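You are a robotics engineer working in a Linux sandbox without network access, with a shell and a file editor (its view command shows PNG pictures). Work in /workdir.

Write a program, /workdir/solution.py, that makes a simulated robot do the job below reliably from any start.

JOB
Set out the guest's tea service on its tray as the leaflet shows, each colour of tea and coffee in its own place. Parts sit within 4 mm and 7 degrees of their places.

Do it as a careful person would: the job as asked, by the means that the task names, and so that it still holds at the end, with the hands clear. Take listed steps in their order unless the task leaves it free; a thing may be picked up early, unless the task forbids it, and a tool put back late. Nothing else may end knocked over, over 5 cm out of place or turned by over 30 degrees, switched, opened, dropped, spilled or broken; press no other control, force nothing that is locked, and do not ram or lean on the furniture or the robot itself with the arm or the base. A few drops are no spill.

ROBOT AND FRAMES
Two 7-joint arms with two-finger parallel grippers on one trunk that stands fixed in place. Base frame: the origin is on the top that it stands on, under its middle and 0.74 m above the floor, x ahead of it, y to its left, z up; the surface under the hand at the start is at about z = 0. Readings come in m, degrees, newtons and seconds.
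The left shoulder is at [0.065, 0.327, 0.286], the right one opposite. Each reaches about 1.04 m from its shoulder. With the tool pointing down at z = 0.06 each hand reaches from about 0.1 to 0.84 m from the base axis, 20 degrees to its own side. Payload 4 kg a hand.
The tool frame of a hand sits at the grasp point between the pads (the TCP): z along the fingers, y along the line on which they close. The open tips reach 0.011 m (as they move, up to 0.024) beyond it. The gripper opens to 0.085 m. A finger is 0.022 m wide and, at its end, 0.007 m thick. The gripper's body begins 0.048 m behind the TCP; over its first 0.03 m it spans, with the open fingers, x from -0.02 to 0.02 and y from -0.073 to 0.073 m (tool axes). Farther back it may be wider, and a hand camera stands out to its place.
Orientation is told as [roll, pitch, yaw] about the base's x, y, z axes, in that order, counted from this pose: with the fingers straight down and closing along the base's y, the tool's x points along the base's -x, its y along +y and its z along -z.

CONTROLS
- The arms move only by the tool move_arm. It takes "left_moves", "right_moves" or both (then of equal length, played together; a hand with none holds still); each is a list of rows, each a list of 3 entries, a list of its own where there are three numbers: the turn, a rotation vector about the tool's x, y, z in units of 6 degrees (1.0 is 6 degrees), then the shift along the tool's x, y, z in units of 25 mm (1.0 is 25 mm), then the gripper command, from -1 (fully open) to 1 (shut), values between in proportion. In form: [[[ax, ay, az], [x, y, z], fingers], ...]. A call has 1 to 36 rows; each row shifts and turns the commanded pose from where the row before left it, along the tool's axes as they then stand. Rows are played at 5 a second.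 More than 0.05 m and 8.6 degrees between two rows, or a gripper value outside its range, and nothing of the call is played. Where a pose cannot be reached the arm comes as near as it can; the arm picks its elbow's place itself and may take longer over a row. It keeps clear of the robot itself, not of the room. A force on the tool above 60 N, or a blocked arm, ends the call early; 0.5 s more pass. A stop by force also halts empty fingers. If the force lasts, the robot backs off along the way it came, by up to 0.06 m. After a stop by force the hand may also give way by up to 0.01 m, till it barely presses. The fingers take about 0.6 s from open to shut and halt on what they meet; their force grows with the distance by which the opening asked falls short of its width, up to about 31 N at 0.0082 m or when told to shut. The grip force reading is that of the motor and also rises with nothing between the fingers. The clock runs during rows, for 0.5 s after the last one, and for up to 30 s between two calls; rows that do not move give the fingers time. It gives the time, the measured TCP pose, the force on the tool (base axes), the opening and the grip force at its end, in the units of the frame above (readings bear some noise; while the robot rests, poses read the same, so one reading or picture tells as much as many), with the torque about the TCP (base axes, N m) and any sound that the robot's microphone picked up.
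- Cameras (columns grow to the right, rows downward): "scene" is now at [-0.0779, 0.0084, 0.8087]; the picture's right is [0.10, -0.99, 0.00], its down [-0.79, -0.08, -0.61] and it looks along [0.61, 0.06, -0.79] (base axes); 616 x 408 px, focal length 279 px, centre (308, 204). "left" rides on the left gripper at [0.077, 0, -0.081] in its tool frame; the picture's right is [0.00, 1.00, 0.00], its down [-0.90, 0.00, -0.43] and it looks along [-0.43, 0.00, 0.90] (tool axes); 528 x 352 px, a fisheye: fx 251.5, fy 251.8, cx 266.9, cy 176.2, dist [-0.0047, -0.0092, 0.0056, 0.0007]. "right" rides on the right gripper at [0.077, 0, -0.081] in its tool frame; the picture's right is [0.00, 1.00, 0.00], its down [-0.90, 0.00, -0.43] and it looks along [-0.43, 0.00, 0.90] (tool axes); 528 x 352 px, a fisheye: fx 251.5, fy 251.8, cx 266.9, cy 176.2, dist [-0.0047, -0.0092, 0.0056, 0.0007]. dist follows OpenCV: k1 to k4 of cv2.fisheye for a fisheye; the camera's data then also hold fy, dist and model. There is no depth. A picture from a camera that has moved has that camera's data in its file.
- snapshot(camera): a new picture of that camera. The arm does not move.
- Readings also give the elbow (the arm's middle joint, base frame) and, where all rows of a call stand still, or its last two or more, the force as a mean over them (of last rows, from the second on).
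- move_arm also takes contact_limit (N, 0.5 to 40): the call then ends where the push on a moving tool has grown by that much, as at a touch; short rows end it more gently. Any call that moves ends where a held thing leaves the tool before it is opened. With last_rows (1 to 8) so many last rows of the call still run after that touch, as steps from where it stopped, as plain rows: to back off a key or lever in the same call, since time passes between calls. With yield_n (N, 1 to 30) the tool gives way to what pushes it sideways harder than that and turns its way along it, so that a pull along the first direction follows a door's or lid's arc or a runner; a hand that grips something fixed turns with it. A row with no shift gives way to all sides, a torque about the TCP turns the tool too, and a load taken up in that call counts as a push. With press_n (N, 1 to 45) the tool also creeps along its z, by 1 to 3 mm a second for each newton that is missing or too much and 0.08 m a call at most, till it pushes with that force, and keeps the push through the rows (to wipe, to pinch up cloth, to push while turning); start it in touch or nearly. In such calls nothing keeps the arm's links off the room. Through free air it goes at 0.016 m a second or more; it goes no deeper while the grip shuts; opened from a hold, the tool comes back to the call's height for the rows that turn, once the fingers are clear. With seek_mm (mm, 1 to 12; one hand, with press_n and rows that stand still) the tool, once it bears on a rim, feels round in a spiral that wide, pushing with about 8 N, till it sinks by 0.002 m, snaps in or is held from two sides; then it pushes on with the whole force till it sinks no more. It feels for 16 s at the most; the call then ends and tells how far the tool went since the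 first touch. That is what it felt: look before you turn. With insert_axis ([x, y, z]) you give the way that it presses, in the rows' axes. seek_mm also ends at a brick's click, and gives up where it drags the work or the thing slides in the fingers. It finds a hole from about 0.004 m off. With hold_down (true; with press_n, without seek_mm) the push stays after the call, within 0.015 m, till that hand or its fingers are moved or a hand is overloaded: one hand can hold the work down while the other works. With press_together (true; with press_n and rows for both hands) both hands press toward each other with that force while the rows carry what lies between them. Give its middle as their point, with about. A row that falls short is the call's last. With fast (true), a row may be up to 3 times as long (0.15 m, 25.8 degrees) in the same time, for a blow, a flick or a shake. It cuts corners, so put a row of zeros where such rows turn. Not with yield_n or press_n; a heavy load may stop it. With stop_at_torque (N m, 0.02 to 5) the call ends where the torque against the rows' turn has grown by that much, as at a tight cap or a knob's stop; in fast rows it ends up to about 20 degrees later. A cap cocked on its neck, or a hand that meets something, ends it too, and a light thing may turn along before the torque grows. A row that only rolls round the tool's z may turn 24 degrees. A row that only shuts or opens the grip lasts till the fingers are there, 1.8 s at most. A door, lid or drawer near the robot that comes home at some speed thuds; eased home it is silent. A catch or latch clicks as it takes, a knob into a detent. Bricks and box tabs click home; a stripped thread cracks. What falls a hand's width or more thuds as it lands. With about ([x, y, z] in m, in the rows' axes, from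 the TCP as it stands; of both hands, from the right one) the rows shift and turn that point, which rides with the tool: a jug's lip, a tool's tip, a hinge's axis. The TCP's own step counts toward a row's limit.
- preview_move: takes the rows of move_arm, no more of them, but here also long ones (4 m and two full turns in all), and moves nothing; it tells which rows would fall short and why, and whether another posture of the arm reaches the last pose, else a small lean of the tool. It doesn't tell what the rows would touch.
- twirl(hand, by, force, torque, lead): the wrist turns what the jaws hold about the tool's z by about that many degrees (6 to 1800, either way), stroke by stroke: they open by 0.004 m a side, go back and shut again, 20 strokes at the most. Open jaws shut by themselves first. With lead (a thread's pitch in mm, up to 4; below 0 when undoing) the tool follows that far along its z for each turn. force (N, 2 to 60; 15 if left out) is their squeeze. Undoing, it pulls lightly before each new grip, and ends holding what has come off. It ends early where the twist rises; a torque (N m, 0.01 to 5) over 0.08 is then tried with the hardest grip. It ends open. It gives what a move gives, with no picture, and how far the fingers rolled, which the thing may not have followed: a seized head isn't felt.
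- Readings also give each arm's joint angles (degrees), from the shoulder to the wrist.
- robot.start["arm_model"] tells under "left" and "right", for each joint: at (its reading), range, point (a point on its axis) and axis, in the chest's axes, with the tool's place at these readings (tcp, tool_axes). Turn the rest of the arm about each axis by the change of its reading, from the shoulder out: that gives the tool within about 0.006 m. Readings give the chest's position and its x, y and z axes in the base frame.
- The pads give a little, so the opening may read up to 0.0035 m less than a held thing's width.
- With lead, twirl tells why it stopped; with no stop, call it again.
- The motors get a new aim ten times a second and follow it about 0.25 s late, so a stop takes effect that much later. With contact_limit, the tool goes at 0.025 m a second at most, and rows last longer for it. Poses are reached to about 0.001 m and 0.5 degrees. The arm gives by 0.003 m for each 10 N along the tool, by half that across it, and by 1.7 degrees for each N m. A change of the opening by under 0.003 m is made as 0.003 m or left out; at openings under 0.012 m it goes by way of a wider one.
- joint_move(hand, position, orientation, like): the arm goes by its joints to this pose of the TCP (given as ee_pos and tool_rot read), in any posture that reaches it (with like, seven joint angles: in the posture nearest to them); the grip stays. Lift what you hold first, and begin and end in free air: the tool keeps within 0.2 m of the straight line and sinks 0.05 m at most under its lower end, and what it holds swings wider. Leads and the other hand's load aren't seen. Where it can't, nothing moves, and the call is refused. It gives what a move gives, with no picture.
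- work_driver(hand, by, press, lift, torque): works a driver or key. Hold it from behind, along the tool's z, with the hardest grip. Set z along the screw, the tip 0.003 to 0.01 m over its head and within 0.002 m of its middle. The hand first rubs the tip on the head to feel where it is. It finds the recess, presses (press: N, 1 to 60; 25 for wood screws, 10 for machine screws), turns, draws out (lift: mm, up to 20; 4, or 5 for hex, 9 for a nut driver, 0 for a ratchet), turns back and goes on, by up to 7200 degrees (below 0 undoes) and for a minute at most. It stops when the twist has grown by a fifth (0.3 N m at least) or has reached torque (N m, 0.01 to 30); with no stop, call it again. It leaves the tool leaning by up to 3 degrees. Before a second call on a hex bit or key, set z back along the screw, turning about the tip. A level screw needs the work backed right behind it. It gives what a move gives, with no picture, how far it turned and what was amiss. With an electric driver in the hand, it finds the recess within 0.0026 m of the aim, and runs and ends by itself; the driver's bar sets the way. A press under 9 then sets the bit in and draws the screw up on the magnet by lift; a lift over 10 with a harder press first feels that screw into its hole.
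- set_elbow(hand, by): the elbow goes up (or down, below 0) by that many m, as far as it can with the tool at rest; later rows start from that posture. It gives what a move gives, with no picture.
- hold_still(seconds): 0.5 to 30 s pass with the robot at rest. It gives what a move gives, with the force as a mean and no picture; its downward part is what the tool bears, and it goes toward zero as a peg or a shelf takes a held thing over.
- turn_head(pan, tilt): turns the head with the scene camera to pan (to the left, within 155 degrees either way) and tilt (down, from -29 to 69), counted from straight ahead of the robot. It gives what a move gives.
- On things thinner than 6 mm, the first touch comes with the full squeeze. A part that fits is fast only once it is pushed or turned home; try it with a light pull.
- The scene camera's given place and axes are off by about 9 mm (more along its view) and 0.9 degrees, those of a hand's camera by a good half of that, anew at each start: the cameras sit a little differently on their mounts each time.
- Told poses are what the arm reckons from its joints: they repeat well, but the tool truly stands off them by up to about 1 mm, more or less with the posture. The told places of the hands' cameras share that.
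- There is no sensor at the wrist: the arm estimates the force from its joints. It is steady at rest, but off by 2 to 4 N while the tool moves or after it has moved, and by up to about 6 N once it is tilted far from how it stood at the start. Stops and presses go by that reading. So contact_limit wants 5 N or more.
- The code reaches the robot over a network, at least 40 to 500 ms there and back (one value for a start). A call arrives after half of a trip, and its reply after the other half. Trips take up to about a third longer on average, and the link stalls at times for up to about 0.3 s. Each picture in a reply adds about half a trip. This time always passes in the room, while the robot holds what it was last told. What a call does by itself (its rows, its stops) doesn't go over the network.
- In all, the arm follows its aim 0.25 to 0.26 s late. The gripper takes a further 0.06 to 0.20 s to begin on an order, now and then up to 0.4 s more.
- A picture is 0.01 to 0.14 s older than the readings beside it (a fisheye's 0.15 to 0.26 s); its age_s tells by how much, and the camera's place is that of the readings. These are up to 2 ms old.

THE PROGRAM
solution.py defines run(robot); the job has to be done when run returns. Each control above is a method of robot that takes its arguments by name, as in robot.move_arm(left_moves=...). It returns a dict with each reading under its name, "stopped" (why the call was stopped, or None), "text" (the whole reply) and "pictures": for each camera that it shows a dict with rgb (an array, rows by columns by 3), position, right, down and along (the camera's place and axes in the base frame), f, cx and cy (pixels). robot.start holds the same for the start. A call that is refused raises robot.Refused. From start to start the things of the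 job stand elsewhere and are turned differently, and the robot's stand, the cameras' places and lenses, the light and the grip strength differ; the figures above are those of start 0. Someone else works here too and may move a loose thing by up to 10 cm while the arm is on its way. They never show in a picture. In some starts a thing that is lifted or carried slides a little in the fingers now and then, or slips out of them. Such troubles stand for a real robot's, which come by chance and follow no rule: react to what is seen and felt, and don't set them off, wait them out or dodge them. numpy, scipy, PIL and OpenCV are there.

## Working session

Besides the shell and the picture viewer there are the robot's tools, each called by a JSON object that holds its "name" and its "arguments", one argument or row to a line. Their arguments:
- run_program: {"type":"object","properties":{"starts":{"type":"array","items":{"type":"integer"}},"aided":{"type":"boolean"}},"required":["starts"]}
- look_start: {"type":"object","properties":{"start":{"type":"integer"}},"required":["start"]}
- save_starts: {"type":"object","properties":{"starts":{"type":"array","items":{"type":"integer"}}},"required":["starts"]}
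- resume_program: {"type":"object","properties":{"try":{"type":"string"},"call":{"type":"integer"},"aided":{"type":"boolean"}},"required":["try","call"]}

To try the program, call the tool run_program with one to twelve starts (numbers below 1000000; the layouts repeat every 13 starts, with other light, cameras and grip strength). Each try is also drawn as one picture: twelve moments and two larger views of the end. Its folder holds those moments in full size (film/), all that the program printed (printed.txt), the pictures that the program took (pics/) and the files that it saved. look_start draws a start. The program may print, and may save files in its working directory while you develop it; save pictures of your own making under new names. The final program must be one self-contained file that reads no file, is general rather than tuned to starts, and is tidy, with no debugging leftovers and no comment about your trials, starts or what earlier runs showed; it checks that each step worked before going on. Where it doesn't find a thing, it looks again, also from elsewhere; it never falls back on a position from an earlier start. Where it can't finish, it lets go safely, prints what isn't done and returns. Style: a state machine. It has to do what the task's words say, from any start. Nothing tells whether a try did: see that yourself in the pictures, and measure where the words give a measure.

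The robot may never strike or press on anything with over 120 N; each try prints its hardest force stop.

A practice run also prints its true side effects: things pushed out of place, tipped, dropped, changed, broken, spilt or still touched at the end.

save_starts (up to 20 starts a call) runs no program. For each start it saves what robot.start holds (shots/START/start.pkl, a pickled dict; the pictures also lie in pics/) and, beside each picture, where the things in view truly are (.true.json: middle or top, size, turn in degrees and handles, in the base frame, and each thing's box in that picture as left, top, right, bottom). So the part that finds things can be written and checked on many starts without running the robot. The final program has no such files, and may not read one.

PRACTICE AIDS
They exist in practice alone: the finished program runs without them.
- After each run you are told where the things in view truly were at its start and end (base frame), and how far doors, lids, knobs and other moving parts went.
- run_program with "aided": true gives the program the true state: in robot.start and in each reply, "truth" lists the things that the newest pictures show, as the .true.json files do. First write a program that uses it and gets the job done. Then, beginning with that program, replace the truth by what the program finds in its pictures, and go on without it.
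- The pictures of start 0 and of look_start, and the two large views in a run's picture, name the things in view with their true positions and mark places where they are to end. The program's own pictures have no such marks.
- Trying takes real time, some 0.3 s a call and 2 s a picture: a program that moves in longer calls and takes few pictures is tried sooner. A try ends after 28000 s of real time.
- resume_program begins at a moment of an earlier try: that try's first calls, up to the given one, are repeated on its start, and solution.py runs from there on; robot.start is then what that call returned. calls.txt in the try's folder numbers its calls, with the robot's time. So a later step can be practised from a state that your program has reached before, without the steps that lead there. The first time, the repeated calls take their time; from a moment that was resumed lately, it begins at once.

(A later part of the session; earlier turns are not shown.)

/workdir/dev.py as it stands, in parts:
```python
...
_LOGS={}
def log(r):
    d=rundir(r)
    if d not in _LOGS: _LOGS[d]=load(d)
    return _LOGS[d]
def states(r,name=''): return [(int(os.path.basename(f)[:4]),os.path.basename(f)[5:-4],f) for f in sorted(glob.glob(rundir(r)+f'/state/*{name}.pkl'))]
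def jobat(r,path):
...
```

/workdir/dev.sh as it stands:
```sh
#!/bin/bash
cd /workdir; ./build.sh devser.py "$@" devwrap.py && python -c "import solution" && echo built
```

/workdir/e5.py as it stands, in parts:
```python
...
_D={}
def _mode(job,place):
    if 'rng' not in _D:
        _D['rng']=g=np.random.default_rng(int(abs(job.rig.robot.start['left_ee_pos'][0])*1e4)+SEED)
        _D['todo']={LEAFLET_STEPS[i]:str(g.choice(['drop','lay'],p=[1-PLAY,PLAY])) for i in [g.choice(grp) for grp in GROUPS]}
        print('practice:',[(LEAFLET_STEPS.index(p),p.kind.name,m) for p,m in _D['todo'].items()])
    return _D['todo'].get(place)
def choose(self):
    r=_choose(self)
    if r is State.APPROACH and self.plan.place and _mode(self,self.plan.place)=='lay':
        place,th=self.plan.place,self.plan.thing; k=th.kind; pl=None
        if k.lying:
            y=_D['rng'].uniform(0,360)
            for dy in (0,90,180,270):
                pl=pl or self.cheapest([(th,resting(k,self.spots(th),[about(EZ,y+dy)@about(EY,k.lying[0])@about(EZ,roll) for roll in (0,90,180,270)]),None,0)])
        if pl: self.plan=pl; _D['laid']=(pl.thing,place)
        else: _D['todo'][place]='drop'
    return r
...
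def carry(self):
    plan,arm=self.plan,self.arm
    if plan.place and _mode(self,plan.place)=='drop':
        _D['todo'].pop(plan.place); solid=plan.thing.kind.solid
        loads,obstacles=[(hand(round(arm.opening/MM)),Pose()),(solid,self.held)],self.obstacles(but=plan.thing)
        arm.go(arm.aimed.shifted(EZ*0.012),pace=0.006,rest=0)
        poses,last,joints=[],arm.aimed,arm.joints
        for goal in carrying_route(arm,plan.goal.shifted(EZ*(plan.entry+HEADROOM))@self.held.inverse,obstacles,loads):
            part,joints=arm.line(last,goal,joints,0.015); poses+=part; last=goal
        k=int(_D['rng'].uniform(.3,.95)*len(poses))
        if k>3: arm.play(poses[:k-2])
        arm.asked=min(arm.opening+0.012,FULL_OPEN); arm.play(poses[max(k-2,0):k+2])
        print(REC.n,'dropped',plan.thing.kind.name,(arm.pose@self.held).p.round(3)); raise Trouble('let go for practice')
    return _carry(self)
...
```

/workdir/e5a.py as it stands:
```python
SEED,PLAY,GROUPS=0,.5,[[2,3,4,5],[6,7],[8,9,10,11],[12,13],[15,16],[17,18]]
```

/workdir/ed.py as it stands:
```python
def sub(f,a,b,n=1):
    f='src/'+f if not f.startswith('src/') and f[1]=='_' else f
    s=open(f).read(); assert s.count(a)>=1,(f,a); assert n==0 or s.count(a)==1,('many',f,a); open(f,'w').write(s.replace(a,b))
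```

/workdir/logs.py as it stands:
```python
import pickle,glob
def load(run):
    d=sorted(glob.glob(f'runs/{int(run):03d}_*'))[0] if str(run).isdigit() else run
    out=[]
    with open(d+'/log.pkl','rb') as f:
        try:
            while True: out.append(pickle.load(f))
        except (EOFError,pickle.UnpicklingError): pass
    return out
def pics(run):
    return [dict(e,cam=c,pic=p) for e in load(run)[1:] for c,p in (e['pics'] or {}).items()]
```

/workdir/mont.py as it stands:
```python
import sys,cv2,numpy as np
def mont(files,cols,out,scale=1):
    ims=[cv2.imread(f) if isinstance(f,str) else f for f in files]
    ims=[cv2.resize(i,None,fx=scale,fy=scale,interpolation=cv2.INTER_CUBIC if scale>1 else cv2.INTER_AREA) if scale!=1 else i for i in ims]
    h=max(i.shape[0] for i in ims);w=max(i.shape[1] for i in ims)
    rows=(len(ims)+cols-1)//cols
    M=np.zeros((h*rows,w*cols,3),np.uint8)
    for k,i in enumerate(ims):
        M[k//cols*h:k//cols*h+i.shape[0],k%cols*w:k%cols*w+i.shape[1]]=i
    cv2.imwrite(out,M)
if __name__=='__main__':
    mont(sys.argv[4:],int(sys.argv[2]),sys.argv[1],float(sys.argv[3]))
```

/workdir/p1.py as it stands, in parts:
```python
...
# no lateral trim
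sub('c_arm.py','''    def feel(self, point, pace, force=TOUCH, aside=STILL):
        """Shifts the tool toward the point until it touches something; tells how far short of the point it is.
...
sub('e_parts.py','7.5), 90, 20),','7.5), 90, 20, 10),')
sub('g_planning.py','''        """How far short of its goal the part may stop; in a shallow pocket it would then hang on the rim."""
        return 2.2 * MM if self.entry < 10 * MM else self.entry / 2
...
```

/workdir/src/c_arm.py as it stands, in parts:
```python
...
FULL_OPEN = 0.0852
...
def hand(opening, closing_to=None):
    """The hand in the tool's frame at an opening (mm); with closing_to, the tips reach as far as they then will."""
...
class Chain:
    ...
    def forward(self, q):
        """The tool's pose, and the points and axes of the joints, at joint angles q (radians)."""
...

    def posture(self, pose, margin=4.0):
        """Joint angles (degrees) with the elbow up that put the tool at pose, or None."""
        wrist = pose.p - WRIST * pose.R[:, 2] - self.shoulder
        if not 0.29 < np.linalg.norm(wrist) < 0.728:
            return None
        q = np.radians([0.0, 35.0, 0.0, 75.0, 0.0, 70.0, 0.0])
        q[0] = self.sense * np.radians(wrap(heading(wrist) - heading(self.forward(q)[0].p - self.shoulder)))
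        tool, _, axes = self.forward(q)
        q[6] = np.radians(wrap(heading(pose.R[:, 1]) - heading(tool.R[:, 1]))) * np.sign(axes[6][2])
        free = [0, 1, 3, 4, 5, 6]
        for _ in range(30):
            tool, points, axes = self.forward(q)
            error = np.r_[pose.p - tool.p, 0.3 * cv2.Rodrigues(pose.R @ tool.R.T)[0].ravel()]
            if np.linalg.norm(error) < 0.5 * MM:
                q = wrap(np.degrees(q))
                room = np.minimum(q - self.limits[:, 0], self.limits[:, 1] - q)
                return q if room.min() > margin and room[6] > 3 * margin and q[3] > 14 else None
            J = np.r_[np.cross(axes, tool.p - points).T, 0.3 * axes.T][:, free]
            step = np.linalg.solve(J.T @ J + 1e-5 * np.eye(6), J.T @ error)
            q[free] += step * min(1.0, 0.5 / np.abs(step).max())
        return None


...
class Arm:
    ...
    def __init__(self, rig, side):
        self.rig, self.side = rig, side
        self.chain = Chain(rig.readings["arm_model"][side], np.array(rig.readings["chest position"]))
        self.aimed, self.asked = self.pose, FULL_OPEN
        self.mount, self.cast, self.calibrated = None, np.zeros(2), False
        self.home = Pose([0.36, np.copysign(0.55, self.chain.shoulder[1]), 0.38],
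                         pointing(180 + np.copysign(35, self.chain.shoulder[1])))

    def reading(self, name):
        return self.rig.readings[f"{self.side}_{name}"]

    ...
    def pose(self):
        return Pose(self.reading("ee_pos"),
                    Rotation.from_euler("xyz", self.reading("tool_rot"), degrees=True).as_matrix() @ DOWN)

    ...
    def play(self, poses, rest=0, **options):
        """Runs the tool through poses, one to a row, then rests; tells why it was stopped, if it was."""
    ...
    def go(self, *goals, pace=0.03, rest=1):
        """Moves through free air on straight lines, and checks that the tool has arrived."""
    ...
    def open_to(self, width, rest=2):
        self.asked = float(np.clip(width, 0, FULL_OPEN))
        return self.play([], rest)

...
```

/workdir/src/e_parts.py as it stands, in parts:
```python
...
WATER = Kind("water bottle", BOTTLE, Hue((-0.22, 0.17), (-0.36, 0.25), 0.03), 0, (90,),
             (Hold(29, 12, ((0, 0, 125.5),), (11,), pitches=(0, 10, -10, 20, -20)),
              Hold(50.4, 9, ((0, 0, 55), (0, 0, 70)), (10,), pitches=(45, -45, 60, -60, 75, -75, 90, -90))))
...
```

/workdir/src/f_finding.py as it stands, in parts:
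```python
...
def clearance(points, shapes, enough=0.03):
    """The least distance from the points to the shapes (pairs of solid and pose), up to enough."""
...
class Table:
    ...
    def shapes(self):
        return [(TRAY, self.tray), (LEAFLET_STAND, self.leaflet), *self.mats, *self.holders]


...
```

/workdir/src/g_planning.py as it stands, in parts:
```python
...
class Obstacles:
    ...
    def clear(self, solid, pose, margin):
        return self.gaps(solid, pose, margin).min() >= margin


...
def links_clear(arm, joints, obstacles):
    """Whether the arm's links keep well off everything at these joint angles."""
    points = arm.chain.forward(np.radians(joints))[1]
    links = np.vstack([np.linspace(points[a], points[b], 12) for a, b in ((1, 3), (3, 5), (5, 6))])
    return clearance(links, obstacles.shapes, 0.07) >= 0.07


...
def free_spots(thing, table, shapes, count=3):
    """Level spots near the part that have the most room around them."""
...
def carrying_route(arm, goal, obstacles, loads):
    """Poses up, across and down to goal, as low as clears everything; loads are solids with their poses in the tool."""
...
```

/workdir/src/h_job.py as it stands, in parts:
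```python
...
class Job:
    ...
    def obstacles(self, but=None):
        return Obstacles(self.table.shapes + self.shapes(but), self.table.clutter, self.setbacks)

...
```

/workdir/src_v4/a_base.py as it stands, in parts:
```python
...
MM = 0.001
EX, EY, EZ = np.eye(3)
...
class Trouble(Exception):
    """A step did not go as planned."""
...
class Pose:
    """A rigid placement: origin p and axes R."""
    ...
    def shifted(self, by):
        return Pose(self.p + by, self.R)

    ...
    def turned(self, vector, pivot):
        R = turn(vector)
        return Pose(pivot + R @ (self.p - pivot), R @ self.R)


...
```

```bash
cd /workdir && cat > t61.py <<'E'
from dev import *
import dev
def links(arm,q):
    T,p,_=arm.chain.forward(np.radians(q)); p=np.vstack([p,T.p]); return np.vstack([np.linspace(p[a],p[b],12) for a,b in ((1,3),(3,5),(5,6),(6,7))])
for r in sys.argv[1:]:
    L=log(r); j=jobat(r,states(r)[3][2]); o=[]
    for e in L[7:]:
        if e['call'] not in('move_arm','joint_move') or not e.get('st'): continue
        A,B=(links(a,e['st'][a.side+'_joint angles']) for a in j.arms); d=np.linalg.norm(A[:,None]-B,axis=2)
        o.append((round(float(d.min()),3),e['n'],'other arm' in e['text'],tuple(int(x) for x in np.unravel_index(d.argmin(),d.shape))))
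    print(r,sorted(o)[:2],[x for x in o if x[2]][:4]); dev._LOGS.clear()
E
python3 t61.py 025_start60 025_start63 024_start63 024_start52 024_start58 023_start50 023_start44 024_start61
```

```text
025_start60 [(0.098, 637, True, (23, 6)), (0.098, 638, False, (23, 7))] [(0.098, 637, True, (23, 6))]
025_start63 [(0.089, 456, False, (2, 21)), (0.089, 476, False, (2, 21))] [(0.09, 487, True, (2, 21))]
024_start63 [(0.306, 338, False, (47, 35)), (0.306, 339, False, (47, 35))] []
024_start52 [(0.34, 363, False, (6, 22)), (0.373, 342, False, (47, 32))] []
024_start58 [(0.215, 9, False, (33, 47)), (0.22, 8, False, (33, 47))] []
023_start50 [(0.252, 302, False, (46, 31)), (0.254, 301, False, (47, 32))] []
023_start44 [(0.376, 8, False, (37, 47)), (0.381, 10, False, (38, 47))] []
024_start61 [(0.214, 8, False, (33, 47)), (0.542, 29, False, (1, 47))] []
```

```bash
cd /workdir && cat > p3.py <<'E'
from ed import sub
sub('c_arm.py','''    def posture(self, pose, margin=4.0):''','''    def links(self, joints):
        """Points along the arm's links at these joint angles (degrees)."""
        points = self.forward(np.radians(joints))[1]
        return np.vstack([np.linspace(points[a], points[b], 12) for a, b in ((1, 3), (3, 5), (5, 6))])

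    def posture(self, pose, margin=4.0):''')
sub('c_arm.py','''self.chain.shoulder[1])))

''','''self.chain.shoulder[1])))
        self.parked_partner = self.chain.links(self.chain.posture(self.home)) * [1, -1, 1]

''')
sub('g_planning.py','''    """Whether the arm's links keep well off everything at these joint angles."""
    points = arm.chain.forward(np.radians(joints))[1]
    links = np.vstack([np.linspace(points[a], points[b], 12) for a, b in ((1, 3), (3, 5), (5, 6))])
    return clearance(links, obstacles.shapes, 0.07) >= 0.07
''','''    """Whether the arm's links keep well off everything, the other arm included, at these joint angles."""
    links = arm.chain.links(joints)
    return (clearance(links, obstacles.shapes, 0.07) >= 0.07
            and np.linalg.norm(links[:, None] - arm.parked_partner, axis=2).min() > 0.2)
''')
E
python3 p3.py; awk -F'[- ]' '$1>=622 && $1<=745' runs/025_start60/trace.txt | cut -c1-130 | grep -v -E 'grasp -> CARRY|release|approach -> GRASP' | head -50
```

```text
622-622 t1243 cpu0 choose -> CHOOSE 
622-622 t1243 cpu1 choose -> APPROACH water bottle right cost 9.0 at [0.516 0.208 0.075] tilt 0 lean 45,45 STAGE
634-637 t1277 cpu0 carry -> TROUBLE the right hand fell short: out of reach 
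637-637 t1277 cpu0 recover -> CARRY 
637-639 t1286 cpu0 carry -> AIM 
639-640 t1286 cpu1 aim -> CARRY 
640-643 t1291 cpu0 carry -> AIM 
643-644 t1291 cpu1 aim -> SEAT 
644-646 t1298 cpu0 seat -> RELEASE 
650-650 t1304 cpu0 verify -> CHOOSE 
650-650 t1304 cpu0 choose -> SEARCH 
650-658 t1333 cpu7 search -> CHOOSE []
658-658 t1333 cpu0 choose -> APPROACH water bottle left cost 0.0 at [0.515 0.2   0.075] tilt 0 lean 0,0 
668-670 t1360 cpu0 carry -> AIM 
670-671 t1360 cpu1 aim -> SEAT 
671-673 t1369 cpu0 seat -> RELEASE 
677-678 t1375 cpu1 verify -> CHOOSE 
678-678 t1375 cpu0 choose -> CHOOSE 
678-678 t1375 cpu0 choose -> APPROACH water bottle left cost 0.0 at [0.409 0.187 0.075] tilt 0 lean 0,0 
688-691 t1400 cpu0 carry -> AIM 
691-692 t1400 cpu1 aim -> SEAT 
692-694 t1409 cpu0 seat -> RELEASE 
698-699 t1415 cpu1 verify -> CHOOSE 
699-699 t1415 cpu0 choose -> CHOOSE 
699-699 t1415 cpu0 choose -> APPROACH welcome card left cost 0.2 at [0.596 0.203 0.052] tilt 0 lean 0,0 
709-712 t1447 cpu1 carry -> AIM 
712-713 t1447 cpu0 aim -> SEAT 
713-715 t1455 cpu0 seat -> RELEASE 
719-720 t1462 cpu0 verify -> CHOOSE 
720-720 t1462 cpu0 choose -> CHOOSE 
720-720 t1462 cpu2 choose -> APPROACH saucer left cost 1.2 at [0.452 0.087 0.019] tilt 0 lean 0,0 
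733-735 t1493 cpu0 carry -> AIM 
735-736 t1493 cpu1 aim -> SEAT 
736-738 t1499 cpu0 seat -> RELEASE 
742-743 t1505 cpu0 verify -> CHOOSE 
743-743 t1505 cpu0 choose -> CHOOSE 
743-743 t1505 cpu1 choose -> APPROACH saucer left cost 1.2 at [0.578 0.086 0.019] tilt 0 lean 0,0 
```

```bash
cd /workdir && python3 - <<'E'
s=open('e5.py').read()
s=s.replace("        if k.lying:\n","        if k is WATER: _D['todo'][place]='tip'; return r\n        if k.lying:\n")
s=s.replace("    if plan.place and _mode(self,plan.place)=='drop':\n","""    if plan.place and _mode(self,plan.place)=='tip':
        _D['todo'].pop(plan.place); solid=plan.thing.kind.solid
        loads,obstacles=[(hand(round(arm.opening/MM)),Pose()),(solid,self.held)],self.obstacles(but=plan.thing)
        arm.go(arm.aimed.shifted(EZ*0.012),pace=0.006,rest=0)
        spot=free_spots(plan.thing,self.table,self.shapes())[0]
        arm.go(*carrying_route(arm,Pose(arm.aimed.p+(spot-plan.thing.pose.p)+EZ*.004,arm.aimed.R),obstacles,loads),pace=0.015)
        arm.go(arm.aimed.turned(arm.aimed.R[:,1]*.5,(arm.aimed@self.held).p),rest=2); arm.open_to(FULL_OPEN,rest=4)
        print(REC.n,'tipped',(arm.pose@self.held).p.round(3)); raise Trouble('let go for practice')
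    if plan.place and _mode(self,plan.place)=='drop':
""")
s=s.replace("        if k>3: arm.play(poses[:k-2])\n","        if k>3 and arm.play(poses[:k-2]): raise Trouble('real slip')\n")
open('e5.py','w').write(s)
E
echo "SEED,PLAY,GROUPS=1,.6,[[2,3,4,5],[6,7],[8,9,10,11],[12,13],[15,16],[17,18]]" > e5a.py; ./dev.sh e5a.py e5.py
```

```text
built
```

{"name": "run_program", "arguments": {
  "starts": [52,53,54,56,57,58,61,62],
  "aided": true
}}

```text
start 52: the program ran to its end; ended at 893 s after 373 calls; force stops 0; side effects: none; picture: runs/026_start52/film.png
truly, at the start (base frame, m): tea tray middle [0.53, 0.065, 0.017], turned 90.0 degrees; saucer middle [0.449, -0.299, 0.019], turned 93.0 degrees; coffee cup middle [0.694, -0.305, 0.037], turned -148.0 degrees; small water bottle middle [0.419, -0.179, 0.075], turned 93.0 degrees; saucer middle [0.575, -0.292, 0.019], turned 93.0 degrees; coffee cup middle [0.671, -0.188, 0.037], turned 93.0 degrees; small water bottle middle [0.518, -0.172, 0.075], turned 151.0 degrees; welcome card middle [0.584, -0.174, 0.052], turned 93.0 degrees; lower divider middle [0.42, 0.323, 0.025], turned 90.0 degrees; upper divider middle [0.48, 0.323, 0.029], turned 90.0 degrees; breakfast tea carton middle [0.548, 0.363, 0.034], turned 90.0 degrees; mint tea carton middle [0.464, 0.461, 0.034], turned -153.0 degrees; camomile tea carton middle [0.548, 0.291, 0.034], turned 90.0 degrees; berry tea carton middle [0.548, 0.435, 0.034], turned 90.0 degrees; coffee capsule middle [0.699, 0.491, 0.014], turned -117.0 degrees; coffee capsule middle [0.613, 0.363, 0.023], turned 90.0 degrees
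truly, at the end (base frame, m): tea tray middle [0.53, 0.065, 0.017], turned 90.0 degrees; saucer middle [0.449, -0.299, 0.019], turned 93.0 degrees; coffee cup middle [0.694, -0.305, 0.037], turned -148.0 degrees; small water bottle middle [0.419, -0.179, 0.075], turned 93.0 degrees; saucer middle [0.575, -0.292, 0.019], turned 93.0 degrees; coffee cup middle [0.671, -0.188, 0.037], turned 93.0 degrees; small water bottle middle [0.518, -0.172, 0.075], turned 151.0 degrees; welcome card middle [0.584, -0.174, 0.052], turned 93.0 degrees; lower divider middle [0.459, 0.173, 0.024], turned 90.0 degrees; upper divider middle [0.459, 0.173, 0.028], turned 0.0 degrees; breakfast tea carton middle [0.319, 0.395, 0.019], turned 150.0 degrees; mint tea carton middle [0.464, 0.461, 0.034], turned -153.0 degrees; camomile tea carton middle [0.548, 0.291, 0.034], turned 90.0 degrees; berry tea carton middle [0.548, 0.435, 0.034], turned 90.0 degrees; coffee capsule middle [0.699, 0.491, 0.014], turned -117.0 degrees; coffee capsule middle [0.613, 0.363, 0.023], turned 90.0 degrees
practice: [(2, 'breakfast tea', 'drop'), (6, 'milk pot', 'lay'), (10, 'gold capsule', 'drop'), (13, 'water bottle', 'lay'), (15, 'saucer', 'lay'), (18, 'cup', 'drop')]
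93 dropped breakfast tea [0.445 0.167 0.077]
carry: let go for practice
Not done: the breakfast tea is not in its place.
Not done: the mint tea is not in its place.
Not done: the camomile tea is not in its place.
Not done: the berry tea is not in its place.
Not done: the milk pot is not in its place.
Not done: the milk pot is not in its place.
Not done: the teal capsule is not in its place.
Not done: the teal capsule is not in its place.
Not done: the gold capsule is not in its place.
Not done: the gold capsule is not in its place.
Not done: the water bottle is not in its place.
Not done: the water bottle is not in its place.
Not done: the welcome card is not in its place.
Not done: the saucer is not in its place.
Not done: the saucer is not in its place.
Not done: the cup is not in its place.
Not done: the cup is not in its place.
real s 984 cpu 117 calls 373 clock 892.5

start 53: the program ran to its end; ended at 807 s after 279 calls; force stops 0; side effects: none; picture: runs/026_start53/film.png
truly, at the start (base frame, m): tea tray middle [0.53, 0.365, 0.017], turned 90.0 degrees; saucer middle [0.448, 0.015, 0.019], turned 90.0 degrees; coffee cup middle [0.679, -0.079, 0.026], turned -30.0 degrees; small water bottle middle [0.245, 0.102, 0.066], turned -69.0 degrees; saucer middle [0.574, 0.015, 0.019], turned 90.0 degrees; coffee cup middle [0.723, 0.21, 0.028], turned 77.0 degrees; small water bottle middle [0.51, 0.137, 0.075], turned 90.0 degrees; welcome card middle [0.59, 0.132, 0.052], turned 90.0 degrees; lower divider middle [0.42, 0.623, 0.025], turned 90.0 degrees; upper divider middle [0.48, 0.623, 0.029], turned 90.0 degrees; breakfast tea carton middle [0.548, 0.663, 0.034], turned 90.0 degrees; mint tea carton middle [0.485, 0.711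, 0.034], turned 117.0 degrees; camomile tea carton middle [0.551, 0.598, 0.034], turned 120.0 degrees; berry tea carton middle [0.467, 0.769, 0.034], turned -88.0 degrees; coffee capsule middle [0.712, 0.53, 0.014], turned -158.0 degrees; coffee capsule middle [0.613, 0.663, 0.023], turned 90.0 degrees
truly, at the end (base frame, m): tea tray middle [0.53, 0.365, 0.017], turned 90.0 degrees; saucer middle [0.448, 0.015, 0.019], turned 90.0 degrees; coffee cup middle [0.679, -0.079, 0.026], turned -30.0 degrees; small water bottle middle [0.245, 0.102, 0.066], turned -69.0 degrees; saucer middle [0.574, 0.015, 0.019], turned 90.0 degrees; coffee cup middle [0.723, 0.21, 0.028], turned 77.0 degrees; small water bottle middle [0.51, 0.137, 0.075], turned 90.0 degrees; welcome card middle [0.59, 0.132, 0.052], turned 90.0 degrees; lower divider middle [0.459, 0.473, 0.024], turned 90.0 degrees; upper divider middle [0.46, 0.343, 0.028], turned 0.0 degrees; breakfast tea carton middle [0.548, 0.663, 0.034], turned 90.0 degrees; mint tea carton middle [0.485, 0.711, 0.034], turned 117.0 degrees; camomile tea carton middle [0.551, 0.598, 0.034], turned 120.0 degrees; berry tea carton middle [0.467, 0.769, 0.034], turned -88.0 degrees; coffee capsule middle [0.712, 0.53, 0.014], turned -158.0 degrees; coffee capsule middle [0.613, 0.663, 0.023], turned 90.0 degrees
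practice: [(4, 'camomile tea', 'drop'), (7, 'milk pot', 'lay'), (11, 'gold capsule', 'drop'), (12, 'water bottle', 'drop'), (16, 'saucer', 'lay'), (18, 'cup', 'drop')]
carry: the left hand fell short: stopped in row 5 (left hand): the held thing left the tool; the commanded pose is now the measured one
Not done: the upper divider is not in its place.
Not done: the breakfast tea is not in its place.
Not done: the mint tea is not in its place.
Not done: the camomile tea is not in its place.
Not done: the berry tea is not in its place.
Not done: the milk pot is not in its place.
Not done: the milk pot is not in its place.
Not done: the teal capsule is not in its place.
Not done: the teal capsule is not in its place.
Not done: the gold capsule is not in its place.
Not done: the gold capsule is not in its place.
Not done: the water bottle is not in its place.
Not done: the water bottle is not in its place.
Not done: the welcome card is not in its place.
Not done: the saucer is not in its place.
Not done: the saucer is not in its place.
Not done: the cup is not in its place.
Not done: the cup is not in its place.
real s 1086 cpu 280 calls 279 clock 807.2

start 54: the program ran to its end; ended at 1701 s after 725 calls; force stops 0; side effects: none; picture: runs/026_start54/film.png
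truly, at the start (base frame, m): tea tray middle [0.53, 0.315, 0.017], turned 90.0 degrees; saucer middle [0.448, -0.035, 0.019], turned 90.0 degrees; coffee cup middle [0.676, -0.047, 0.037], turned 90.0 degrees; small water bottle middle [0.252, 0.015, 0.066], turned -56.0 degrees; saucer middle [0.574, -0.035, 0.019], turned 90.0 degrees; coffee cup middle [0.706, 0.16, 0.028], turned -83.0 degrees; small water bottle middle [0.496, 0.086, 0.075], turned -4.0 degrees; welcome card middle [0.59, 0.082, 0.052], turned 90.0 degrees; lower divider middle [0.42, 0.573, 0.025], turned 90.0 degrees; upper divider middle [0.48, 0.573, 0.029], turned 90.0 degrees; breakfast tea carton middle [0.519, 0.592, 0.034], turned 18.0 degrees; mint tea carton middle [0.477, 0.668, 0.034], turned -174.0 degrees; camomile tea carton middle [0.547, 0.523, 0.034], turned 100.0 degrees; berry tea carton middle [0.548, 0.685, 0.034], turned 90.0 degrees; coffee capsule middle [0.712, 0.736, 0.019], turned -109.0 degrees; coffee capsule middle [0.613, 0.613, 0.023], turned 90.0 degrees
truly, at the end (base frame, m): tea tray middle [0.53, 0.315, 0.017], turned 90.0 degrees; saucer middle [0.448, -0.035, 0.019], turned 90.0 degrees; coffee cup middle [0.676, -0.047, 0.037], turned 90.0 degrees; small water bottle middle [0.119, 0.023, 0.025], turned 23.0 degrees; saucer middle [0.574, -0.035, 0.019], turned 90.0 degrees; coffee cup middle [0.706, 0.16, 0.028], turned -83.0 degrees; small water bottle middle [0.456, 0.187, 0.073], turned 11.0 degrees; welcome card middle [0.59, 0.082, 0.052], turned 90.0 degrees; lower divider middle [0.459, 0.422, 0.024], turned 90.0 degrees; upper divider middle [0.458, 0.423, 0.028], turned 0.0 degrees; breakfast tea carton middle [0.436, 0.399, 0.033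], turned 0.0 degrees; mint tea carton middle [0.435, 0.448, 0.033], turned -180.0 degrees; camomile tea carton middle [0.484, 0.399, 0.033], turned 90.0 degrees; berry tea carton middle [0.483, 0.446, 0.033], turned 90.0 degrees; coffee capsule middle [0.63, 0.454, 0.021], turned -124.0 degrees; coffee capsule middle [0.631, 0.401, 0.021], turned 75.0 degrees
practice: [(5, 'berry tea', 'drop'), (6, 'milk pot', 'lay'), (9, 'teal capsule', 'lay'), (13, 'water bottle', 'lay'), (15, 'saucer', 'lay'), (18, 'cup', 'drop')]
172 dropped berry tea [0.484 0.448 0.077]
carry: let go for practice
233 laid milk pot [0.458 0.68  0.025] axis [-0.94 -0.3   0.19]
354 laid teal capsule [0.347 0.668 0.015] axis [-0.09  0.97 -0.21]
525 tipped [ 0.152 -0.06   0.015]
carry: let go for practice
Not done: the water bottle is not in its place.
Not done: the welcome card is not in its place.
Not done: the saucer is not in its place.
Not done: the saucer is not in its place.
Not done: the cup is not in its place.
Not done: the cup is not in its place.
real s 1812 cpu 300 calls 725 clock 1700.7

start 56: the program ran to its end; ended at 1397 s after 605 calls; force stops 0; side effects: none; picture: runs/026_start56/film.png
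truly, at the start (base frame, m): tea tray middle [0.53, 0.315, 0.017], turned 90.0 degrees; saucer middle [0.448, -0.035, 0.019], turned 90.0 degrees; coffee cup middle [0.711, -0.049, 0.037], turned -40.0 degrees; small water bottle middle [0.245, 0.027, 0.066], turned 96.0 degrees; saucer middle [0.574, -0.035, 0.019], turned 90.0 degrees; coffee cup middle [0.676, 0.063, 0.037], turned 90.0 degrees; small water bottle middle [0.51, 0.087, 0.075], turned 90.0 degrees; welcome card middle [0.59, 0.082, 0.052], turned 90.0 degrees; lower divider middle [0.42, 0.573, 0.025], turned 90.0 degrees; upper divider middle [0.48, 0.573, 0.029], turned 90.0 degrees; breakfast tea carton middle [0.548, 0.613, 0.034], turned 90.0 degrees; mint tea carton middle [0.477, 0.667, 0.034], turned -66.0 degrees; camomile tea carton middle [0.548, 0.541, 0.034], turned 90.0 degrees; berry tea carton middle [0.548, 0.685, 0.034], turned 90.0 degrees; coffee capsule middle [0.632, 0.736, 0.019], turned -176.0 degrees; coffee capsule middle [0.613, 0.613, 0.023], turned 90.0 degrees
truly, at the end (base frame, m): tea tray middle [0.53, 0.315, 0.017], turned 90.0 degrees; saucer middle [0.448, -0.035, 0.019], turned 90.0 degrees; coffee cup middle [0.711, -0.049, 0.037], turned -40.0 degrees; small water bottle middle [0.245, 0.027, 0.066], turned 96.0 degrees; saucer middle [0.574, -0.035, 0.019], turned 90.0 degrees; coffee cup middle [0.676, 0.063, 0.037], turned 90.0 degrees; small water bottle middle [0.51, 0.087, 0.075], turned 90.0 degrees; welcome card middle [0.59, 0.082, 0.052], turned 90.0 degrees; lower divider middle [0.459, 0.423, 0.024], turned 90.0 degrees; upper divider middle [0.46, 0.423, 0.028], turned 0.0 degrees; breakfast tea carton middle [0.436, 0.401, 0.033],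 turned 90.0 degrees; mint tea carton middle [0.436, 0.448, 0.033], turned -90.0 degrees; camomile tea carton middle [0.484, 0.398, 0.033], turned 90.0 degrees; berry tea carton middle [0.484, 0.447, 0.033], turned 90.0 degrees; coffee capsule middle [0.631, 0.401, 0.021], turned 127.0 degrees; coffee capsule middle [0.596, 0.644, 0.024], turned 30.0 degrees
practice: [(3, 'mint tea', 'lay'), (7, 'milk pot', 'lay'), (10, 'gold capsule', 'drop'), (12, 'water bottle', 'drop'), (15, 'saucer', 'drop'), (17, 'cup', 'lay')]
128 laid mint tea [0.443 0.683 0.028] axis [ 0.07 -1.    0.  ]
283 laid milk pot [0.683 0.662 0.025] axis [-0.98  0.01  0.19]
394 dropped gold capsule [0.619 0.535 0.045]
carry: let go for practice
Not done: the gold capsule is not in its place.
Not done: the water bottle is not in its place.
Not done: the water bottle is not in its place.
Not done: the welcome card is not in its place.
Not done: the saucer is not in its place.
Not done: the saucer is not in its place.
Not done: the cup is not in its place.
Not done: the cup is not in its place.
real s 1501 cpu 196 calls 605 clock 1396.5

start 57: the program ran to its end; ended at 662 s after 269 calls; force stops 0; side effects: none; picture: runs/026_start57/film.png
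truly, at the start (base frame, m): tea tray middle [0.53, 0.315, 0.017], turned 90.0 degrees; saucer middle [0.448, -0.035, 0.019], turned 90.0 degrees; coffee cup middle [0.733, -0.041, 0.028], turned -81.0 degrees; small water bottle middle [0.425, 0.087, 0.075], turned 90.0 degrees; saucer middle [0.574, -0.035, 0.019], turned 90.0 degrees; coffee cup middle [0.676, 0.063, 0.037], turned 90.0 degrees; small water bottle middle [0.515, 0.098, 0.075], turned 137.0 degrees; welcome card middle [0.59, 0.082, 0.052], turned 90.0 degrees; lower divider middle [0.42, 0.573, 0.025], turned 90.0 degrees; upper divider middle [0.48, 0.573, 0.029], turned 90.0 degrees; breakfast tea carton middle [0.548, 0.613, 0.034], turned 90.0 degrees; mint tea carton middle [0.458, 0.708, 0.034], turned -141.0 degrees; camomile tea carton middle [0.548, 0.541, 0.034], turned 90.0 degrees; berry tea carton middle [0.524, 0.702, 0.034], turned 59.0 degrees; coffee capsule middle [0.711, 0.405, 0.014], turned 115.0 degrees; coffee capsule middle [0.613, 0.613, 0.023], turned 90.0 degrees
truly, at the end (base frame, m): tea tray middle [0.53, 0.315, 0.017], turned 90.0 degrees; saucer middle [0.448, -0.035, 0.019], turned 90.0 degrees; coffee cup middle [0.733, -0.041, 0.028], turned -81.0 degrees; small water bottle middle [0.425, 0.087, 0.075], turned 90.0 degrees; saucer middle [0.574, -0.035, 0.019], turned 90.0 degrees; coffee cup middle [0.676, 0.063, 0.037], turned 90.0 degrees; small water bottle middle [0.515, 0.098, 0.075], turned 137.0 degrees; welcome card middle [0.59, 0.082, 0.052], turned 90.0 degrees; lower divider middle [0.459, 0.423, 0.024], turned 90.0 degrees; upper divider middle [0.458, 0.423, 0.028], turned 0.0 degrees; breakfast tea carton middle [0.435, 0.399, 0.033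], turned 89.0 degrees; mint tea carton middle [0.435, 0.448, 0.033], turned 180.0 degrees; camomile tea carton middle [0.484, 0.398, 0.033], turned 90.0 degrees; berry tea carton middle [0.484, 0.446, 0.033], turned 0.0 degrees; coffee capsule middle [0.711, 0.405, 0.014], turned 115.0 degrees; coffee capsule middle [0.613, 0.613, 0.023], turned 90.0 degrees
practice: [(5, 'berry tea', 'drop'), (6, 'milk pot', 'drop'), (11, 'gold capsule', 'drop'), (13, 'water bottle', 'lay'), (15, 'saucer', 'lay'), (17, 'cup', 'lay')]
164 dropped berry tea [0.489 0.482 0.077]
carry: let go for practice
207 dropped milk pot [0.556 0.462 0.061]
carry: let go for practice
No way was found to move the milk pot.
Not done: the milk pot is not in its place.
Not done: the teal capsule is not in its place.
Not done: the teal capsule is not in its place.
Not done: the gold capsule is not in its place.
Not done: the gold capsule is not in its place.
Not done: the water bottle is not in its place.
Not done: the water bottle is not in its place.
Not done: the welcome card is not in its place.
Not done: the saucer is not in its place.
Not done: the saucer is not in its place.
Not done: the cup is not in its place.
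Not done: the cup is not in its place.
real s 859 cpu 126 calls 269 clock 661.9

start 58: the program ran to its end; ended at 1435 s after 619 calls; force stops 0; side effects: none; picture: runs/026_start58/film.png
truly, at the start (base frame, m): tea tray middle [0.53, 0.465, 0.017], turned 90.0 degrees; saucer middle [0.448, 0.115, 0.019], turned 90.0 degrees; coffee cup middle [0.728, 0.103, 0.028], turned 133.0 degrees; small water bottle middle [0.425, 0.237, 0.075], turned 90.0 degrees; saucer middle [0.574, 0.115, 0.019], turned 90.0 degrees; coffee cup middle [0.719, 0.355, 0.028], turned -72.0 degrees; small water bottle middle [0.541, 0.238, 0.075], turned -151.0 degrees; welcome card middle [0.59, 0.232, 0.052], turned 90.0 degrees; lower divider middle [0.42, 0.723, 0.025], turned 90.0 degrees; upper divider middle [0.48, 0.723, 0.029], turned 90.0 degrees; breakfast tea carton middle [0.539, 0.756, 0.034], turned -82.0 degrees; mint tea carton middle [0.456, 0.846, 0.034], turned -44.0 degrees; camomile tea carton middle [0.518, 0.688, 0.034], turned 99.0 degrees; berry tea carton middle [0.53, 0.855, 0.034], turned 7.0 degrees; coffee capsule middle [0.715, 0.547, 0.014], turned 56.0 degrees; coffee capsule middle [0.613, 0.763, 0.023], turned 90.0 degrees
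truly, at the end (base frame, m): tea tray middle [0.53, 0.465, 0.017], turned 90.0 degrees; saucer middle [0.448, 0.115, 0.019], turned 90.0 degrees; coffee cup middle [0.728, 0.103, 0.028], turned 133.0 degrees; small water bottle middle [0.425, 0.237, 0.075], turned 90.0 degrees; saucer middle [0.574, 0.115, 0.019], turned 90.0 degrees; coffee cup middle [0.719, 0.355, 0.028], turned -72.0 degrees; small water bottle middle [0.541, 0.238, 0.075], turned -151.0 degrees; welcome card middle [0.59, 0.232, 0.052], turned 90.0 degrees; lower divider middle [0.459, 0.573, 0.024], turned 90.0 degrees; upper divider middle [0.458, 0.573, 0.028], turned 0.0 degrees; breakfast tea carton middle [0.434, 0.55, 0.033], turned -90.0 degrees; mint tea carton middle [0.434, 0.598, 0.033], turned -90.0 degrees; camomile tea carton middle [0.482, 0.55, 0.033], turned 90.0 degrees; berry tea carton middle [0.483, 0.598, 0.033], turned 0.0 degrees; coffee capsule middle [0.715, 0.547, 0.014], turned 56.0 degrees; coffee capsule middle [0.613, 0.763, 0.023], turned 90.0 degrees
practice: [(4, 'camomile tea', 'drop'), (6, 'milk pot', 'lay'), (9, 'teal capsule', 'lay'), (13, 'water bottle', 'drop'), (15, 'saucer', 'lay'), (17, 'cup', 'lay')]
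148 dropped camomile tea [0.485 0.555 0.077]
carry: let go for practice
351 laid milk pot [0.323 0.791 0.016] axis [ 0.49 -0.85  0.19]
504 laid teal capsule [0.311 0.731 0.015] axis [-0.2   0.96 -0.21]
Not done: the teal capsule is not in its place.
Not done: the gold capsule is not in its place.
Not done: the gold capsule is not in its place.
Not done: the water bottle is not in its place.
Not done: the water bottle is not in its place.
Not done: the welcome card is not in its place.
Not done: the saucer is not in its place.
Not done: the saucer is not in its place.
Not done: the cup is not in its place.
Not done: the cup is not in its place.
real s 1556 cpu 214 calls 619 clock 1434.6

start 61: the program ran to its end; ended at 1308 s after 383 calls; force stops 0; side effects: none; picture: runs/026_start61/film.png
truly, at the start (base frame, m): tea tray middle [0.53, 0.465, 0.017], turned 90.0 degrees; saucer middle [0.448, 0.115, 0.019], turned 90.0 degrees; coffee cup middle [0.721, 0.333, 0.028], turned 84.0 degrees; small water bottle middle [0.425, 0.237, 0.075], turned 90.0 degrees; saucer middle [0.574, 0.115, 0.019], turned 90.0 degrees; coffee cup middle [0.69, 0.083, 0.037], turned 77.0 degrees; small water bottle middle [0.492, 0.254, 0.075], turned 96.0 degrees; welcome card middle [0.59, 0.232, 0.052], turned 90.0 degrees; lower divider middle [0.42, 0.73, 0.025], turned 90.0 degrees; upper divider middle [0.48, 0.73, 0.029], turned 90.0 degrees; breakfast tea carton middle [0.548, 0.769, 0.034], turned 90.0 degrees; mint tea carton middle [0.466, 0.842, 0.034], turned 90.0 degrees; camomile tea carton middle [0.548, 0.697, 0.034], turned 90.0 degrees; berry tea carton middle [0.549, 0.841, 0.034], turned 90.0 degrees; coffee capsule middle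 [0.721, 0.788, 0.02], turned -140.0 degrees; coffee capsule middle [0.613, 0.769, 0.023], turned 90.0 degrees
truly, at the end (base frame, m): tea tray middle [0.53, 0.465, 0.017], turned 90.0 degrees; saucer middle [0.448, 0.115, 0.019], turned 90.0 degrees; coffee cup middle [0.721, 0.333, 0.028], turned 84.0 degrees; small water bottle middle [0.425, 0.237, 0.075], turned 90.0 degrees; saucer middle [0.574, 0.115, 0.019], turned 90.0 degrees; coffee cup middle [0.69, 0.083, 0.037], turned 77.0 degrees; small water bottle middle [0.492, 0.254, 0.075], turned 96.0 degrees; welcome card middle [0.59, 0.232, 0.052], turned 90.0 degrees; lower divider middle [0.459, 0.573, 0.024], turned 90.0 degrees; upper divider middle [0.459, 0.573, 0.028], turned 0.0 degrees; breakfast tea carton middle [0.436, 0.55, 0.033], turned 90.0 degrees; mint tea carton middle [0.435, 0.598, 0.033], turned 90.0 degrees; camomile tea carton middle [0.528, 0.645, 0.031], turned 90.0 degrees; berry tea carton middle [0.549, 0.841, 0.034], turned 90.0 degrees; coffee capsule middle [0.721, 0.788, 0.02], turned -140.0 degrees; coffee capsule middle [0.613, 0.769, 0.023], turned 90.0 degrees
practice: [(4, 'camomile tea', 'drop'), (7, 'milk pot', 'drop'), (8, 'teal capsule', 'drop'), (13, 'water bottle', 'lay'), (16, 'saucer', 'lay'), (17, 'cup', 'drop')]
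147 dropped camomile tea [0.509 0.609 0.077]
carry: let go for practice
Not done: the camomile tea is not in its place.
Not done: the berry tea is not in its place.
Not done: the milk pot is not in its place.
Not done: the milk pot is not in its place.
Not done: the teal capsule is not in its place.
Not done: the teal capsule is not in its place.
Not done: the gold capsule is not in its place.
Not done: the gold capsule is not in its place.
Not done: the water bottle is not in its place.
Not done: the water bottle is not in its place.
Not done: the welcome card is not in its place.
Not done: the saucer is not in its place.
Not done: the saucer is not in its place.
Not done: the cup is not in its place.
Not done: the cup is not in its place.
real s 1326 cpu 185 calls 383 clock 1308.2

start 62: the program ran to its end; ended at 1680 s after 751 calls; force stops 0; side effects: none; picture: runs/026_start62/film.png
truly, at the start (base frame, m): tea tray middle [0.53, 0.465, 0.017], turned 90.0 degrees; saucer middle [0.448, 0.115, 0.019], turned 90.0 degrees; coffee cup middle [0.725, 0.016, 0.022], turned -148.0 degrees; small water bottle middle [0.307, 0.194, 0.066], turned 48.0 degrees; saucer middle [0.574, 0.115, 0.019], turned 90.0 degrees; coffee cup middle [0.699, 0.225, 0.037], turned -143.0 degrees; small water bottle middle [0.51, 0.237, 0.075], turned 90.0 degrees; welcome card middle [0.59, 0.232, 0.052], turned 90.0 degrees; lower divider middle [0.42, 0.723, 0.025], turned 90.0 degrees; upper divider middle [0.48, 0.723, 0.029], turned 90.0 degrees; breakfast tea carton middle [0.533, 0.749, 0.034], turned 95.0 degrees; mint tea carton middle [0.467, 0.866, 0.034], turned -53.0 degrees; camomile tea carton middle [0.548, 0.691, 0.034], turned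 90.0 degrees; berry tea carton middle [0.548, 0.835, 0.034], turned 90.0 degrees; coffee capsule middle [0.677, 0.702, 0.023], turned 160.0 degrees; coffee capsule middle [0.613, 0.763, 0.023], turned 90.0 degrees
truly, at the end (base frame, m): tea tray middle [0.53, 0.465, 0.017], turned 90.0 degrees; saucer middle [0.596, 0.357, 0.017], turned 120.0 degrees; coffee cup middle [0.596, 0.477, 0.044], turned 89.0 degrees; small water bottle middle [0.455, 0.336, 0.073], turned 80.0 degrees; saucer middle [0.596, 0.468, 0.017], turned 130.0 degrees; coffee cup middle [0.597, 0.366, 0.044], turned 90.0 degrees; small water bottle middle [0.456, 0.403, 0.073], turned 105.0 degrees; welcome card middle [0.452, 0.476, 0.05], turned 90.0 degrees; lower divider middle [0.459, 0.573, 0.024], turned 90.0 degrees; upper divider middle [0.458, 0.573, 0.028], turned 0.0 degrees; breakfast tea carton middle [0.435, 0.55, 0.033], turned 90.0 degrees; mint tea carton middle [0.435, 0.598, 0.033], turned -90.0 degrees; camomile tea carton middle [0.484, 0.549, 0.033], turned 90.0 degrees; berry tea carton middle [0.484, 0.598, 0.033], turned 90.0 degrees; coffee capsule middle [0.63, 0.604, 0.021], turned 119.0 degrees; coffee capsule middle [0.63, 0.551, 0.021], turned 75.0 degrees
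practice: [(5, 'berry tea', 'lay'), (6, 'milk pot', 'lay'), (11, 'gold capsule', 'drop'), (12, 'water bottle', 'lay'), (16, 'saucer', 'lay'), (17, 'cup', 'drop')]
178 laid berry tea [0.353 0.83  0.025] axis [0. 0. 1.]
226 laid milk pot [0.308 0.8   0.016] axis [-0.95  0.24  0.19]
383 dropped gold capsule [0.638 0.622 0.037]
carry: let go for practice
carry: the left hand fell short: out of reach
539 dropped saucer [0.58  0.22  0.049]
carry: let go for practice
585 dropped cup [0.638 0.308 0.045]
carry: let go for practice
real s 1893 cpu 290 calls 751 clock 1679.8
```

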